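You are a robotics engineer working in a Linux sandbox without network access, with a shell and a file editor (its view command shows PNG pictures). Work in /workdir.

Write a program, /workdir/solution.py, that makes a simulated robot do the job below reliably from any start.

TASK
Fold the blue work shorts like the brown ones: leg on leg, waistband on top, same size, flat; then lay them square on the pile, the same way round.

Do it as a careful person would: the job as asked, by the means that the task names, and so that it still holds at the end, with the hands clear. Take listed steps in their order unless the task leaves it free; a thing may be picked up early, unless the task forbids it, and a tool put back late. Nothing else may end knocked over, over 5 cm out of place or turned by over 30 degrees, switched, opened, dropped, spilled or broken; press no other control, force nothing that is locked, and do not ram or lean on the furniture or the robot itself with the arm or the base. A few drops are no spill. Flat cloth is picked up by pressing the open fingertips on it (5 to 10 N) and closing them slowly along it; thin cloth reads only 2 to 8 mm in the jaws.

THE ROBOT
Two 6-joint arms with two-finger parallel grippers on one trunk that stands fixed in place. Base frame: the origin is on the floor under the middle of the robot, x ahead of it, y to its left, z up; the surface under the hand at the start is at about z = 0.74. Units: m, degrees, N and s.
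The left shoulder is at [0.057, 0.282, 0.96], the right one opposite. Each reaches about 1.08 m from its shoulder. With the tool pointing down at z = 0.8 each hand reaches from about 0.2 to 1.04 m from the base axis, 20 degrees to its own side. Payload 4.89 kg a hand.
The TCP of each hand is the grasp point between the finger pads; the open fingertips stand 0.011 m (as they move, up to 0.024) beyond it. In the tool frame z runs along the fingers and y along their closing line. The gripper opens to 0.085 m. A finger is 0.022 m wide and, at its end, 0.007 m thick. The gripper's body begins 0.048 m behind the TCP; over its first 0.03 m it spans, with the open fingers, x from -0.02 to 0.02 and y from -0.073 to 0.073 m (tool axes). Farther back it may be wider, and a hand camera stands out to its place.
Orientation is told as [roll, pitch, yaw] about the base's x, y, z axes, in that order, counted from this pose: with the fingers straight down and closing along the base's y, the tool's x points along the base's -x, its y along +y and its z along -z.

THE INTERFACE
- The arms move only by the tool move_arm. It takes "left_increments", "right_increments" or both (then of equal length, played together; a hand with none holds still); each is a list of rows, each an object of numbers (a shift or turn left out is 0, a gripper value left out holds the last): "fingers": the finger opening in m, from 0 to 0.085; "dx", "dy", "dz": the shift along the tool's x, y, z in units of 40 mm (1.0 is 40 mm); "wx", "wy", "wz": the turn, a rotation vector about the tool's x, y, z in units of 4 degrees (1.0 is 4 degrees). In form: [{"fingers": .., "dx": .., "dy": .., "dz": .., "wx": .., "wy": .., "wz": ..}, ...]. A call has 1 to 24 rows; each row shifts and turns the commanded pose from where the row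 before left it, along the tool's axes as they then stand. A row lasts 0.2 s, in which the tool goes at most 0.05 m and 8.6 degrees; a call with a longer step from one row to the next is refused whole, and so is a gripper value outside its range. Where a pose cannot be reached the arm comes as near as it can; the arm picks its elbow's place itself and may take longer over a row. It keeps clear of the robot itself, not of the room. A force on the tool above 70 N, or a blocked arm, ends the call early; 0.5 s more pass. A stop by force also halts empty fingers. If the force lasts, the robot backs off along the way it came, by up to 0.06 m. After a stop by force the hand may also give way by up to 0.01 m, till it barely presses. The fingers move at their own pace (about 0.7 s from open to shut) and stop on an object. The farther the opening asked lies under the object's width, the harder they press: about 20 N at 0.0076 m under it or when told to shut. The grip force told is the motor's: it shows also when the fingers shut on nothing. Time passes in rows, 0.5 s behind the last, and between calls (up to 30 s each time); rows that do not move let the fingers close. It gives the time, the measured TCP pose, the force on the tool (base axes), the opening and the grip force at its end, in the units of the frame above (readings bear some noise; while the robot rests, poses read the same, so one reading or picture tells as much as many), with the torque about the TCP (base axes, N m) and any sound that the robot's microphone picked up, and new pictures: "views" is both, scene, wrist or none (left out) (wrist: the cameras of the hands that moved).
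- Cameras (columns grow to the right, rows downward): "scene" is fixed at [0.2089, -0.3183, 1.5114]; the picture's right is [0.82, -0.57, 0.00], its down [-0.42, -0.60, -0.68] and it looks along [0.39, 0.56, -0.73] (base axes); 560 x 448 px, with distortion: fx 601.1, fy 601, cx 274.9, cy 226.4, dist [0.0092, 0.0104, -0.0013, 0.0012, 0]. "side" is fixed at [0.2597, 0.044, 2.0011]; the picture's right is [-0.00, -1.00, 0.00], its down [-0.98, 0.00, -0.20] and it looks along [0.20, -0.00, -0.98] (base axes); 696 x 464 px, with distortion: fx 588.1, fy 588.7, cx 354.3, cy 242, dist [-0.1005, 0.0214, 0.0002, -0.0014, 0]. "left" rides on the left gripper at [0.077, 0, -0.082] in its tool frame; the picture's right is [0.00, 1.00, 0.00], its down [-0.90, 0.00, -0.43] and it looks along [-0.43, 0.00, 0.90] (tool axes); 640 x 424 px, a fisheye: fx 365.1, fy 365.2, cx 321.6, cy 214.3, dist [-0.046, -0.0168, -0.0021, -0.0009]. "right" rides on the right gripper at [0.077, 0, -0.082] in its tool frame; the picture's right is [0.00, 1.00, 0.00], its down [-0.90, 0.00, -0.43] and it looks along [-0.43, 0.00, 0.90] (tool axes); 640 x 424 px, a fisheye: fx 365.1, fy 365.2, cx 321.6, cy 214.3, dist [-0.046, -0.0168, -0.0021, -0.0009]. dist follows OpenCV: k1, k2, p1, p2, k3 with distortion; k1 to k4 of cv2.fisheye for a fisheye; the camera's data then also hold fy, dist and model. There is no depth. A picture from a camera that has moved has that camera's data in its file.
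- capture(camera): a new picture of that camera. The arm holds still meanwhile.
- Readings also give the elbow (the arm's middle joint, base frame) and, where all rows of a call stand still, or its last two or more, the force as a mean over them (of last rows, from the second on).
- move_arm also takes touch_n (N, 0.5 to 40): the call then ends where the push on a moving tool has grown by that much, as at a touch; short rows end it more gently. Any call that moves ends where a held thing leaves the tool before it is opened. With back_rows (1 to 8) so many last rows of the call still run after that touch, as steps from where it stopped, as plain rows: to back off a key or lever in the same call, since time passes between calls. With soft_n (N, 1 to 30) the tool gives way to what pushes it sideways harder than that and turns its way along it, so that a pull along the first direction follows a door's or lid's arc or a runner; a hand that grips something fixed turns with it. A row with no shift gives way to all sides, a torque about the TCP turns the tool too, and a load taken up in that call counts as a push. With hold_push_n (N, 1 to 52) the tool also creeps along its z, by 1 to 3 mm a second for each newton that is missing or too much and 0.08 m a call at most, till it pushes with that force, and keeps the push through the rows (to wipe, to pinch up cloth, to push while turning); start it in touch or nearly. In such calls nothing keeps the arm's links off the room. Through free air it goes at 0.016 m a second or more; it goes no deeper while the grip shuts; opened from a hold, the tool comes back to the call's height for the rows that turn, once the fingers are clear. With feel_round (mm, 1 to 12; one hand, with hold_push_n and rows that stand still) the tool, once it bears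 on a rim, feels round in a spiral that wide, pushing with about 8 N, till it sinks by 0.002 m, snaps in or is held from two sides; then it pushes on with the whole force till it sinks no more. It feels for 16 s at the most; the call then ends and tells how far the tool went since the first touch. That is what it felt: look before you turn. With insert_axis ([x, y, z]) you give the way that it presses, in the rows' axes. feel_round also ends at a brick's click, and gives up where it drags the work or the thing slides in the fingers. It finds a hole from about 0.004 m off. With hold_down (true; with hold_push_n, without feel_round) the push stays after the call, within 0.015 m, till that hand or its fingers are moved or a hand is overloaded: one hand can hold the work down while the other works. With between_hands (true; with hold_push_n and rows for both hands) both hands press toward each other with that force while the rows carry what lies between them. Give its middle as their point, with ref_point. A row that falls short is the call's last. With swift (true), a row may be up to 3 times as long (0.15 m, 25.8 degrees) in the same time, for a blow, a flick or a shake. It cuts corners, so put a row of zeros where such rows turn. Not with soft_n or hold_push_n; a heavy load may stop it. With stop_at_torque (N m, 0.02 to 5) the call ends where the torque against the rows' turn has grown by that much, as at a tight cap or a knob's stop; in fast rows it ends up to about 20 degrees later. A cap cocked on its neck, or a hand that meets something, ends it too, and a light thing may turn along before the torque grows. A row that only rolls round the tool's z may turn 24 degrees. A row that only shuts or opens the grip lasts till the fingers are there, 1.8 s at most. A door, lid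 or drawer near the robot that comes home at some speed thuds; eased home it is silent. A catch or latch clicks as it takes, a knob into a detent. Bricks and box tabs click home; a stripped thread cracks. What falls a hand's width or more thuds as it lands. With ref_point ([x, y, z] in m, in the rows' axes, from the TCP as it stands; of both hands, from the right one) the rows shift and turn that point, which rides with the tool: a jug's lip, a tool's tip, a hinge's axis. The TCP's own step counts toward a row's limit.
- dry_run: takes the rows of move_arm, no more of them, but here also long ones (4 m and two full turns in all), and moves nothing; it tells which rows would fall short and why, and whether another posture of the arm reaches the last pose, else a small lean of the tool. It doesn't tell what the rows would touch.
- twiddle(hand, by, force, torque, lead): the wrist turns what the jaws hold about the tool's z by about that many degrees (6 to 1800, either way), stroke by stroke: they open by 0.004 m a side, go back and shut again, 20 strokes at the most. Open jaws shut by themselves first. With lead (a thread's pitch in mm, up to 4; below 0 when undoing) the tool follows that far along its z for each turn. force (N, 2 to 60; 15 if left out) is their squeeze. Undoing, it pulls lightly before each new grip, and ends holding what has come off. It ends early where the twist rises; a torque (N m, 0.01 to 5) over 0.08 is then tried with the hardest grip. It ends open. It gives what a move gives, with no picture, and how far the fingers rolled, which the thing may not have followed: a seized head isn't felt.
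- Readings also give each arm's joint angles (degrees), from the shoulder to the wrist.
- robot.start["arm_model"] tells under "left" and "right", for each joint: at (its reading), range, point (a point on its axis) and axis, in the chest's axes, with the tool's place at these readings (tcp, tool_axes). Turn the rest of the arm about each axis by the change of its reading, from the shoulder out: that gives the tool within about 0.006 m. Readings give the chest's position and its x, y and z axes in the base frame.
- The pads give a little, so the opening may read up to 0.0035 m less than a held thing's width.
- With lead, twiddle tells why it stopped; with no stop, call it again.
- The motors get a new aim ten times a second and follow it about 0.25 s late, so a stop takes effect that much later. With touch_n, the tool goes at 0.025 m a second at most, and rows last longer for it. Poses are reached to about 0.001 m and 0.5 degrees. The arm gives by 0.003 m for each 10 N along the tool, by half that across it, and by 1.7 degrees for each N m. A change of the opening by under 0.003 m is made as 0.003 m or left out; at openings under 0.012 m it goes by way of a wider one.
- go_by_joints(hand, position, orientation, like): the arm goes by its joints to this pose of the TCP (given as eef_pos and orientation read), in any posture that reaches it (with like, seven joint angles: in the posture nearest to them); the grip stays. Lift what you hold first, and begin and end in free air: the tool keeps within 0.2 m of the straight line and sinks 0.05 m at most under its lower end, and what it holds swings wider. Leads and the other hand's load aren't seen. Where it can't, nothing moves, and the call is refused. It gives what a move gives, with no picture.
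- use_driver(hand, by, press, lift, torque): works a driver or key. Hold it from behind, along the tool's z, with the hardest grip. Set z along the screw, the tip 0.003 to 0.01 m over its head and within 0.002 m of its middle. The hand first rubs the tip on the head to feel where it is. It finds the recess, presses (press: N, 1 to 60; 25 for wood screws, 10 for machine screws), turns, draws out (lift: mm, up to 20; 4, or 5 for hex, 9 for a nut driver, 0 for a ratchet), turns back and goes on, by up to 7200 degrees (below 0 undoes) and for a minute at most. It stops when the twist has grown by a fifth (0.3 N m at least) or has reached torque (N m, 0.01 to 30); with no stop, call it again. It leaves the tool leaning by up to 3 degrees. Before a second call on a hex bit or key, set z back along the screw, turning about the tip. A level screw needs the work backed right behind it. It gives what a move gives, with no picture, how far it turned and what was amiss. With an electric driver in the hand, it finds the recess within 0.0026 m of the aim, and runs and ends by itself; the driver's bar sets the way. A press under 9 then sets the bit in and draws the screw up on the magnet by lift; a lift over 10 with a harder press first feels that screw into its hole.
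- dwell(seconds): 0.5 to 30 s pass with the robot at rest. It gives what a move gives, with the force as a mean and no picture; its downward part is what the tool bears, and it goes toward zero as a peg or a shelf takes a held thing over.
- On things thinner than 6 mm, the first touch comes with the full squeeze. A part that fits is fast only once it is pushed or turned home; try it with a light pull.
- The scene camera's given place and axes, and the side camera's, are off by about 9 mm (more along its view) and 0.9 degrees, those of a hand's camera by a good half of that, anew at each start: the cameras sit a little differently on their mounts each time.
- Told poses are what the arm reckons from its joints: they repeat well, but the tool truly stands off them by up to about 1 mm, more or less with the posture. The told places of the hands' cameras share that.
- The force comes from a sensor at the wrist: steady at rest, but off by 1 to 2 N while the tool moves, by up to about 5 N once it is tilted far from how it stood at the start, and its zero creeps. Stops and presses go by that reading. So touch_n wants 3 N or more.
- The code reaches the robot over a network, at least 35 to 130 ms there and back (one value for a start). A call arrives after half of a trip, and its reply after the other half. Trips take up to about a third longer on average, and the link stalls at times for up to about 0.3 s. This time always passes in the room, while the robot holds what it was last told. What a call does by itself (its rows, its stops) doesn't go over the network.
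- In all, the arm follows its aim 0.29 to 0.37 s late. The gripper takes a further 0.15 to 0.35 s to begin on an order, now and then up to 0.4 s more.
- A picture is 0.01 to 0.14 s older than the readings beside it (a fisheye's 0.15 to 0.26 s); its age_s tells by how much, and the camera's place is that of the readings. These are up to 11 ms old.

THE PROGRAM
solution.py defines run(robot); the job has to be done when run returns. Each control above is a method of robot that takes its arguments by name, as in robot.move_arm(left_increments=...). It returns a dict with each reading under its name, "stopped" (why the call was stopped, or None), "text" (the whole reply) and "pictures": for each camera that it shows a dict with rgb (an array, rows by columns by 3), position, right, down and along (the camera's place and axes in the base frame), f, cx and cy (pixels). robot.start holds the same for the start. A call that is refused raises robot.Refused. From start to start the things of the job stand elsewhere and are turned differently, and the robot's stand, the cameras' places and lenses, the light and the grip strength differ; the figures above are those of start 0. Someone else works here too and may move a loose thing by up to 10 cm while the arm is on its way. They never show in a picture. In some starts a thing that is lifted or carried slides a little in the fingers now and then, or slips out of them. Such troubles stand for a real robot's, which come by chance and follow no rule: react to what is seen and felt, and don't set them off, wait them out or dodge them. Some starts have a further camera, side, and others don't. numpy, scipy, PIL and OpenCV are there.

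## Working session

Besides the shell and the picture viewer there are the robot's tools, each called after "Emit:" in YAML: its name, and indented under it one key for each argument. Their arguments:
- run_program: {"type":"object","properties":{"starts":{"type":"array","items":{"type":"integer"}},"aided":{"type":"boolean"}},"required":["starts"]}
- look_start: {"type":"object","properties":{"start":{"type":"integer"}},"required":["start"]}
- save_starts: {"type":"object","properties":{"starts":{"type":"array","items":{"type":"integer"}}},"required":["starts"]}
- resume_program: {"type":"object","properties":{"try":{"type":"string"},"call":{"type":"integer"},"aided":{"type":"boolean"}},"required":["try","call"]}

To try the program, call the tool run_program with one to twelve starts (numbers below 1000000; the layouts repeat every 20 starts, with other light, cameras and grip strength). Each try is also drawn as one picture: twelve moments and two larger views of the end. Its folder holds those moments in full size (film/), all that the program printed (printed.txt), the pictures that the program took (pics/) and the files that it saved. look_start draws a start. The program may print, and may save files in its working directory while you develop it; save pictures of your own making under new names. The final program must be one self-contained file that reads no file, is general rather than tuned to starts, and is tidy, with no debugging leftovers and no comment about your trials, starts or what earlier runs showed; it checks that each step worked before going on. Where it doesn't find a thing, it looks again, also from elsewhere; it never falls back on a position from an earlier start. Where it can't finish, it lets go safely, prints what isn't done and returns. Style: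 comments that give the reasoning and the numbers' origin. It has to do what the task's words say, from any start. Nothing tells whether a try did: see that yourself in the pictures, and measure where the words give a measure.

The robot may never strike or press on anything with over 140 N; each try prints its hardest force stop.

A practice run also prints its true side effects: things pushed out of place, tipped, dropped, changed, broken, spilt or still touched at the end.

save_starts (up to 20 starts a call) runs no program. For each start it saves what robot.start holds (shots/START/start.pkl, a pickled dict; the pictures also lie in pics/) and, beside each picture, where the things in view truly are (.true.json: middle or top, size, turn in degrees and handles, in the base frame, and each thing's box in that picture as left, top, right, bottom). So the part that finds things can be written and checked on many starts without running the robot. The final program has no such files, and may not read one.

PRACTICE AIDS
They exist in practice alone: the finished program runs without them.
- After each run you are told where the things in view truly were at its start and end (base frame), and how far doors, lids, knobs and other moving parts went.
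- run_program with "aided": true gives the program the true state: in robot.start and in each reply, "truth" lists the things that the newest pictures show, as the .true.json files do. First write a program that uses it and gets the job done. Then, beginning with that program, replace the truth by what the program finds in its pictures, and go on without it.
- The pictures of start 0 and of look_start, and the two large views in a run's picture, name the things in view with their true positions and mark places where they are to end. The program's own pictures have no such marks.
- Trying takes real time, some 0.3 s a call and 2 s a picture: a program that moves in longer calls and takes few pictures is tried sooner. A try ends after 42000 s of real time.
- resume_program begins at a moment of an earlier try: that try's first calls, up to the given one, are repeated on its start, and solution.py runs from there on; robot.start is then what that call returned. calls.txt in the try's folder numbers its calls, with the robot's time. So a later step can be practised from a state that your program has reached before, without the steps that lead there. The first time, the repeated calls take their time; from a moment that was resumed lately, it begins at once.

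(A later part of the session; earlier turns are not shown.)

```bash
        own = (pile.points - shorts.centre) @ shorts.axes[:2, :2]
        beside = own[abs(own[:, 0] - u) < 0.03, 1]
        wanted = edge - half_span
        return max(wanted, beside.max() + half_span + 0.012) if len(beside) else wanted

    def stroke(self, shorts, pile, us, axes):
        """Shut fingers smooth the upper leg outward, which unrolls a turned-back edge."""
        def at(hand, v, z):
            return toe_at(shorts.point(us[hand], v, self.table + z), axes[hand])

        paths = {}
        for hand, u in us.items():
            start, end = shorts.sides(u)[0] + 0.1, self.stroke_end(shorts, pile, u, FINGER_THICKNESS)
            paths[hand] = [at(hand, start, STROKE_HEIGHT), at(hand, end, STROKE_HEIGHT), at(hand, end, 0.08)]
        self.arms.follow({h: [at(h, shorts.sides(u)[0] + 0.1, 0.07)] * 3 for h, u in us.items()}, fingers=0.0)
        self.arms.follow(paths, step=0.02)
        note("stroked", arms=self.arms, shots=1)  #DBG
        if V.get("pat") and len(us) == 2:  #DBG
            self.arms.follow({h: [at(h, shorts.sides(u)[0] + 0.010, 0.06), at(h, shorts.sides(u)[0] + 0.010, 0.009)] for h, u in us.items()}, step=0.025)  #DBG
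            self.arms.send({h: [{}] * 5 for h in us}, hold_push_n=V["pat"])  #DBG
            self.arms.shift(us, 0.07 * UP, step=0.025)  #DBG
            note("patted", arms=self.arms, shots=1)  #DBG

    def fold_legs(self, shorts, pile):
        """Lays the left leg on the right one. False if the shorts are not yet in the fingers."""
        arms = self.arms
        us, leans, sways = self.plan_legs(shorts)
        axes = {hand: attitude(shorts.yaw, ahead=leans[hand]) for hand in HANDS}
        vs = {hand: shorts.sides(us[hand])[1] - EDGE_INSET - EDGE_OPENING / 2 for hand in HANDS}
        errors = {}
        for hand in HANDS:  # the left one first, as the right arm crosses in front of it
            above = shorts.point(us[hand], vs[hand], self.table) - 0.075 * axes[hand][:, 2]
            hover = toe_at(above, axes[hand], EDGE_OPENING)
            if not arms.follow({hand: [(hover[0] + 0.05 * UP, hover[1])] + [hover] * 3},
                               fingers=EDGE_OPENING, views="wrist"):
                raise Trouble("a hand did not get to the side seam")
            errors[hand] = self.edge_error(hand, shorts, us[hand])
        note("hover", arms=arms, errors=errors)  #DBG
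        if None in errors.values():
            return False
        grips = {h: (shorts.point(us[h], vs[h] + errors[h], self.table + LAYER), axes[h]) for h in HANDS}
        # The tool follows the closing, so that the inner finger keeps the leg in place.
        slide = shorts.axes @ [0, -(EDGE_OPENING - 0.008) / 2, 0]
        if not arms.pinch(grips, EDGE_OPENING, EDGE_FORCE, slide):
            arms.release(EDGE_OPENING)
            return False
        note("pinched", arms=arms, table=[arms.toe(h)[2] for h in HANDS], shots=1)  #DBG

        # From here on the places are told as the close look found them.
        shorts.centre = shorts.centre + shorts.axes[:2, 1] * np.mean(list(errors.values()))
        paths = self.arc(shorts, {hand: shorts.locate(arms.toe(hand)) for hand in HANDS}, leans, sways, 22)
        arrived = arms.follow({hand: path[1:] for hand, path in paths.items()}, step=0.048)
        note("arc", arms=arms, shots=1)  #DBG
        if not arrived or not all(arms.holds(hand) for hand in HANDS):
            raise Trouble("the leg did not get across")

        # Going on outward with loose fingers unrolls the strip that was in the pinch.
        loose, paths = 0.03, {}
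        for hand in HANDS:
            u, v = shorts.locate(arms.toe(hand))
            end = min(self.stroke_end(shorts, pile, u, loose / 2 + FINGER_THICKNESS), v)
            way = [(v, LAYER + PACKET)] + [(max(v - 0.012, end), STROKE_HEIGHT)] * 2 + [(end, STROKE_HEIGHT), (end, 0.08)]
            paths[hand] = [toe_at(shorts.point(u, w, self.table + z), axes[hand], loose) for w, z in way]
        arms.follow(paths, fingers=loose, step=0.012)
        note("swept", arms=arms, shots=1)  #DBG
        self.stroke(shorts, pile, us, axes)
        arms.go({"left": self.REST})
        self.stroke(shorts, pile, {"right": 0.0}, {"right": attitude(shorts.yaw)})
        return True

    # -- second fold and laying down

    @staticmethod
    def stack_axes(hand, yaw, ahead=0.0):
        """Jaws closing along u, with the wrists leaning apart."""
        return attitude(yaw, ahead, -STACK_LEAN if hand == "left" else STACK_LEAN, spin=-90)

    def drape(self, place, top, hold, hang):
        """Plans the way from where the waistband touches down to where the fold ends.

        hold gives each toe's (u, v) on the laid packet, hang the cloth below the toes.
        """
        def path_of(start, first, last):
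            paths = {}
            for hand, (u, v) in hold.items():
                high, low = top + hang, top + PACKET + LAYER
                way = [(start, high + 0.04, first)]
                way += [(start + (u - start) * t, high + (low - high) * t, first + (last - first) * t)
                        for t in np.linspace(0, 1, 5)]
                paths[hand] = [toe_at(place(w, v, z), self.stack_axes(hand, place.yaw, ahead)) for w, z, ahead in way]
            return paths

        # Starting a little beyond the far edge, the packet is drawn taut at the end.
        ideal = hold["left"][0] + hang + 0.01
        choices = list(itertools.product(ideal - np.arange(0, 0.07, 0.02), range(0, 61, 10), range(-40, 21, 5)))
        return path_of(*best_choice(choices, path_of, lambda start, first, last: (
            2000 * (ideal - start) + abs(first - 20) / 5 + abs(last - 15) / 2)))

    def carry(self, paths, **options):
        if not self.arms.follow(paths, **options) or not all(self.arms.holds(hand) for hand in HANDS):
            raise Trouble("the shorts did not stay in both hands all the way")

    def lay(self, place, top, hold, hang):
        arms = self.arms
        paths = self.drape(place, top, hold, hang)
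        rise = {hand: paths[hand][0][0][2] - arms.pose(hand)[0][2] for hand in HANDS}
        # Rising toward the waistband, the cloth peels off the table instead of being dragged.
        self.carry({h: [(arms.pose(h)[0] + rise[h] * UP + self.onward * 0.1, self.stack_axes(h, self.yaw, 10))] for h in HANDS}, step=0.03)
        note("lifted", arms=arms, shots=2)  #DBG
        self.carry({hand: path[:1] for hand, path in paths.items()}, step=0.03, twist=4)
        note("over", arms=arms, shots=2)  #DBG
        self.carry({hand: path[1:] for hand, path in paths.items()}, step=0.025)
        note("laid", arms=arms, shots=1)  #DBG

    def run(self):
        arms = self.arms
        shorts = self.find_shorts((0.54, 0.08))
        arms.go({"left": self.REST})
        self.stage = "find the pile"
        pile = self.find_pile((0.48, -0.46), 0.13, shorts.area / 3)
        note("found", arms=arms, shorts=shorts, pile=pile)  #DBG

        self.stage = "lay leg on leg"
        for _ in range(4):
            if self.fold_legs(shorts, pile):
                break
            arms.shift(HANDS, 0.1 * UP)
            arms.go({"right": (np.array([0.55, -0.35, 1.05]), DOWN)})
            shorts = self.find_shorts(shorts.centre)
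        else:
            raise Trouble("the fingers did not catch the side seam")

        self.stage = "fold the legs under the waist"
        pile = self.find_pile(pile.centre, 0.08, shorts.area / 3)
        middle = shorts.point(0, -shorts.width / 4, 0)[:2]
        half = Outline(self.find_blue("right", middle, 0.08, self.table + 2 * LAYER), shorts.yaw)
        note("half", arms=arms, half=half, pile=pile, shots=2)  #DBG
        u = half.length / 2 - pile.length - V.get("extra", 0.004)
        right, left = half.sides(u)[0], half.width / 2
        vs = {"left": left - 0.04, "right": right + 0.033}
        grips = {h: (half.point(u, vs[h], self.table + 3 * LAYER), self.stack_axes(h, half.yaw)) for h in HANDS}
        for hand in ("right", "left"):
            arms.go({hand: toe_at(grips[hand][0] + 0.06 * UP, grips[hand][1], STACK_OPENING)}, fingers=STACK_OPENING)
        if not arms.pinch(grips, STACK_OPENING, STACK_FORCE):
            raise Trouble("the fingers did not catch the shorts for the second fold")
        note("pinched2", arms=arms, shots=1)  #DBG
        hang = half.length / 2 - u - STACK_OPENING / 2 + 0.006
        slack = {"left": -0.001, "right": 0.001}
        hold = {h: (pile.length / 2 - hang, half.locate(arms.toe(h))[1] + slack[h]) for h in HANDS}
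        self.onward, self.yaw = half.axes[:, 0], half.yaw

        class Place:
            def __init__(s, centre, yaw):
                s.centre, s.yaw = np.array(centre), yaw

            def __call__(s, u, v, z):
                return np.append(s.centre, z) + turn("z", s.yaw) @ [u, v, 0.0]

        mode = V.get("mode", "direct")
        if mode != "direct":
            spot = Place([0.58, half.centre[1] + 0.06], half.yaw)
            self.lay(spot, self.table, hold, hang)
        if mode == "repick":
            arms.release()
            arms.go({"left": self.REST})
            packet = Outline(self.find_blue("right", spot.centre, 0.08, self.table + PACKET), half.yaw)
            note("packet", arms=arms, packet=packet, shots=2)  #DBG
            W, d, ahead = V["W3"], V["d3"], V["a3"]
            u = -packet.length / 2 + d - W / 2
            right, left = packet.sides(-packet.length / 2 + d)[0], packet.width / 2
            vs = {"left": left - 0.045, "right": right + 0.033}
            z = self.table + PACKET + 0.004 - W / 2 * math.sin(math.radians(ahead))
            grips = {h: (packet.point(u, vs[h], z), self.stack_axes(h, half.yaw, ahead)) for h in HANDS}
            for hand in ("right", "left"):
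                arms.go({hand: toe_at(grips[hand][0] + 0.06 * UP, grips[hand][1], W)}, fingers=W)
            slide = turn("z", half.yaw) @ turn("y", -ahead) @ [(W - 0.012) / 2 * V["s3"], 0, 0]
            if not arms.pinch(grips, W, V["F3"], slide):
                raise Trouble("no repick")
            note("pinched3", arms=arms, shots=1)  #DBG
            hang = packet.length / 2 - (u + W / 2) + 0.006
            hold = {h: (packet.length / 2 - hang, packet.locate(arms.toe(h))[1] + slack[h]) for h in HANDS}
        self.stage = "lay them on the pile"
        self.lay(Place(pile.centre, pile.yaw), self.table + PILE_HEIGHT, hold, hang)
        arms.release()
        note("released", arms=arms, shots=1)  #DBG
        arms.go({"left": self.REST})
        laid = Outline(self.find_blue("right", pile.centre, 0.08, self.table + PILE_HEIGHT + PACKET), pile.yaw)
        note("done", arms=arms, laid=laid, pile=pile, shots=2)  #DBG


def run(robot):
    setup(robot)  #DBG
    job = Job(robot)
    try:
        job.run()
    except (Trouble, robot.Refused) as trouble:
        print(f"Not done: could not {job.stage} ({trouble}).")
        note("trouble", arms=job.arms, why=str(trouble), shots=2)  #DBG
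        job.arms.release()
EOF
cat > work/dbg.py <<'EOF'


import json, time
STARTS={0:(0.6939,0.2731),1:(0.6283,0.2895),2:(0.5982,0.2788),3:(0.5271,0.4109),4:(0.5044,0.3116),5:(0.5563,0.2639),6:(0.5354,0.3783),7:(0.4976,0.2579),8:(0.7184,0.3392),9:(0.5138,0.303),10:(0.5472,0.3207),11:(0.4791,0.3695),12:(0.5002,0.3448),13:(0.6248,0.3194),14:(0.6616,0.4165),15:(0.5022,0.2509),16:(0.6201,0.3722),17:(0.6624,0.4007),18:(0.6663,0.4212),19:(0.5864,0.2561)}
T0=time.time(); SHOTS=True; LOG='log.jsonl'
def setup(robot):
    p=np.array(robot.start['left_eef_pos'][:2])
    k=min(STARTS,key=lambda k:np.linalg.norm(np.array(STARTS[k])-p))
    V.clear(); V.update(VARIANTS.get(k,{})); globals().update({a:b for a,b in V.items() if a.isupper()})
    note('start',k=k,v=V,truth=robot.start.get('truth'))
def note(tag,arms=None,shots=0,**kw):
    d=dict(tag=tag,real=round(time.time()-T0),stop=None)
    for k,x in kw.items(): d[k]=dict(c=x.centre,yaw=x.yaw,L=x.length,W=x.width,A=x.area) if isinstance(x,Outline) else x
    if arms:
        l=arms.now; truth=l.get('truth') or []
        if shots and SHOTS:
            for c in (['scene'],['scene','side'])[shots-1]:
                try: r=arms.robot.capture(camera=c); truth=(r.get('truth') or [])+truth
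                except arms.robot.Refused: pass
        d.update(t=l['time_s'],stop=l['stopped'] if tag=='call' else None,blue=next((t for t in truth if 'blue' in t['name']),None),brown=[t for t in truth if 'brown' in t['name']])
        if tag=='call': d['text']=[s for s in l['text'].split('\n') if not s.startswith(('left_','right_','chest','time_s'))][:3]
        for h in HANDS: d[h]=dict(p=l[h+'_eef_pos'],o=l[h+'_orientation'],F=l[h+'_contact_force'],gap=l[h+'_finger_gap'],grip=l[h+'_finger_force'])
    with open(LOG,'a') as f: f.write(json.dumps(d,default=lambda x:np.asarray(x).tolist())+'\n')
EOF
cat > work/variants.py <<'EOF'
R=dict(mode='repick',W3=0.055,d3=0.04,a3=14,s3=1,F3=8)
VARIANTS={0:dict(R),3:dict(R,s3=0,pat=10),9:dict(R,W3=0.065,d3=0.05,F3=12),12:dict(R,a3=0,W3=0.05,d3=0.045,s3=0.5,F3=12,pat=25),13:dict(R,W3=0.05,d3=0.03,a3=18,F3=5),
 1:dict(mode='hold',pat=10),10:dict(mode='hold',EDGE_INSET=0.002),18:dict(mode='hold',pat=25),
 14:dict(),17:dict(pat=10),7:dict(EDGE_OPENING=0.03),11:dict(EDGE_FORCE=7.0)}
EOF
cat > work/vis1.py <<'EOF'
import sys,pickle,json,glob; sys.path.insert(0,'/workdir/work')
exec(open('/workdir/work/main.py').read())
import lib
for k in range(20):
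    s=pickle.load(open(f'shots/{k}/start.pkl','rb')); out=[]
    T=json.load(open(f'shots/{k}/pics/000_side.true.json')); T=T if isinstance(T,list) else T['things']
    bl=[t for t in T if 'blue' in t['name']][0]; x0=bl['own_corners'][0][0]; yc=bl['neck'][1]
    for h in HANDS:
        p=s['pictures'][h]; c=Camera(p); sh=c.shift; r=[]
        for c.shift in (0,sh):
            tint,_=c.top_view([p],0.744); u=GRID[...,0]-x0; v=GRID[...,1]-yc
            hw=np.interp(u,[0,0.17,0.19,0.25,0.3,0.35,0.4,0.445,0.48],[0.317,0.30,0.287,0.279,0.266,0.246,0.222,0.198,0.198])
            sg=1 if h=='left' else -1
            m=(u>0.2)&(u<0.47)&(abs(sg*v-hw)<0.03)&~np.isnan(tint); rows=m.sum(1)>=29; m&=rows[:,None]
            r.append(sg*((tint[m]>TINT).sum()-(sg*v<hw)[m].sum())*2/max(rows.sum(),1))
        out.append(f'{h} white {c.white:5.2f} shift {sh*1000:5.1f} err raw {r[0]:5.1f} cal {r[1]:5.1f} n {rows.sum():3d}')
    print(k,*out,sep=' | ')
EOF
python3 work/vis1.py
```

```text
0 | left white -0.12 shift  -3.9 err raw   5.4 cal   1.6 n  75 | right white -0.06 shift  -0.3 err raw   0.3 cal   0.0 n 131
1 | left white -0.07 shift  -7.8 err raw   7.5 cal  -0.3 n 122 | right white -0.14 shift   4.3 err raw  -5.1 cal  -0.8 n 103
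2 | left white -0.08 shift   1.1 err raw  -4.0 cal  -3.0 n 129 | right white -0.21 shift  -0.8 err raw  -0.7 cal  -1.3 n  79
3 | left white -0.03 shift   2.9 err raw  -7.0 cal  -4.1 n  86 | right white -0.06 shift  -4.4 err raw   3.1 cal  -1.4 n  99
4 | left white -0.06 shift   0.2 err raw  -0.4 cal  -0.3 n 105 | right white -0.02 shift  -2.7 err raw   0.8 cal  -2.0 n 105
5 | left white -0.15 shift   4.6 err raw  -8.7 cal  -4.1 n 132 | right white -0.08 shift   4.0 err raw  -4.1 cal  -0.2 n 106
6 | left white -0.15 shift   1.1 err raw  -4.4 cal  -3.2 n 119 | right white -0.13 shift  -1.5 err raw   3.8 cal   2.2 n 114
7 | left white -0.12 shift  -1.5 err raw   1.6 cal   0.3 n 111 | right white -0.13 shift   3.5 err raw  -2.8 cal   0.7 n 125
8 | left white -0.11 shift  -3.0 err raw   2.4 cal  -0.7 n  62 | right white -0.07 shift  -2.5 err raw   2.0 cal  -0.5 n 116
9 | left white -0.11 shift  -0.6 err raw  -0.7 cal  -1.1 n  63 | right white -0.11 shift   1.1 err raw   1.6 cal   2.7 n 118
10 | left white -0.10 shift   1.6 err raw  -1.7 cal   0.1 n  85 | right white -0.05 shift  -0.5 err raw   3.9 cal   3.4 n  80
11 | left white -0.17 shift   3.6 err raw  -3.8 cal  -0.1 n  85 | right white -0.15 shift  -1.3 err raw   1.0 cal  -0.4 n 133
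12 | left white -0.22 shift   0.3 err raw  -1.2 cal  -0.9 n  86 | right white -0.09 shift  -0.8 err raw   2.6 cal   1.9 n  98
13 | left white -0.09 shift   0.7 err raw  -1.3 cal  -0.5 n 128 | right white -0.11 shift  -2.9 err raw  -1.9 cal  -4.7 n 118
14 | left white -0.04 shift   0.9 err raw  -5.1 cal  -4.3 n  95 | right white -0.07 shift  -0.5 err raw   0.5 cal   0.0 n  83
15 | left white -0.09 shift   2.9 err raw  -2.4 cal   0.5 n  89 | right white -0.04 shift   4.0 err raw  -5.6 cal  -1.6 n  85
16 | left white -0.13 shift  -3.7 err raw   0.6 cal  -3.0 n  98 | right white -0.13 shift  -1.5 err raw   0.8 cal  -0.6 n  98
17 | left white -0.08 shift   0.5 err raw  -4.3 cal  -3.9 n 121 | right white -0.02 shift   1.6 err raw   0.9 cal   2.5 n  80
18 | left white  0.03 shift  -2.7 err raw   1.6 cal  -1.2 n  91 | right white -0.01 shift   2.8 err raw  -3.6 cal  -0.9 n 119
19 | left white -0.25 shift   3.6 err raw  -8.4 cal  -4.8 n 125 | right white -0.18 shift  -0.5 err raw  -1.5 cal  -2.0 n 125
```

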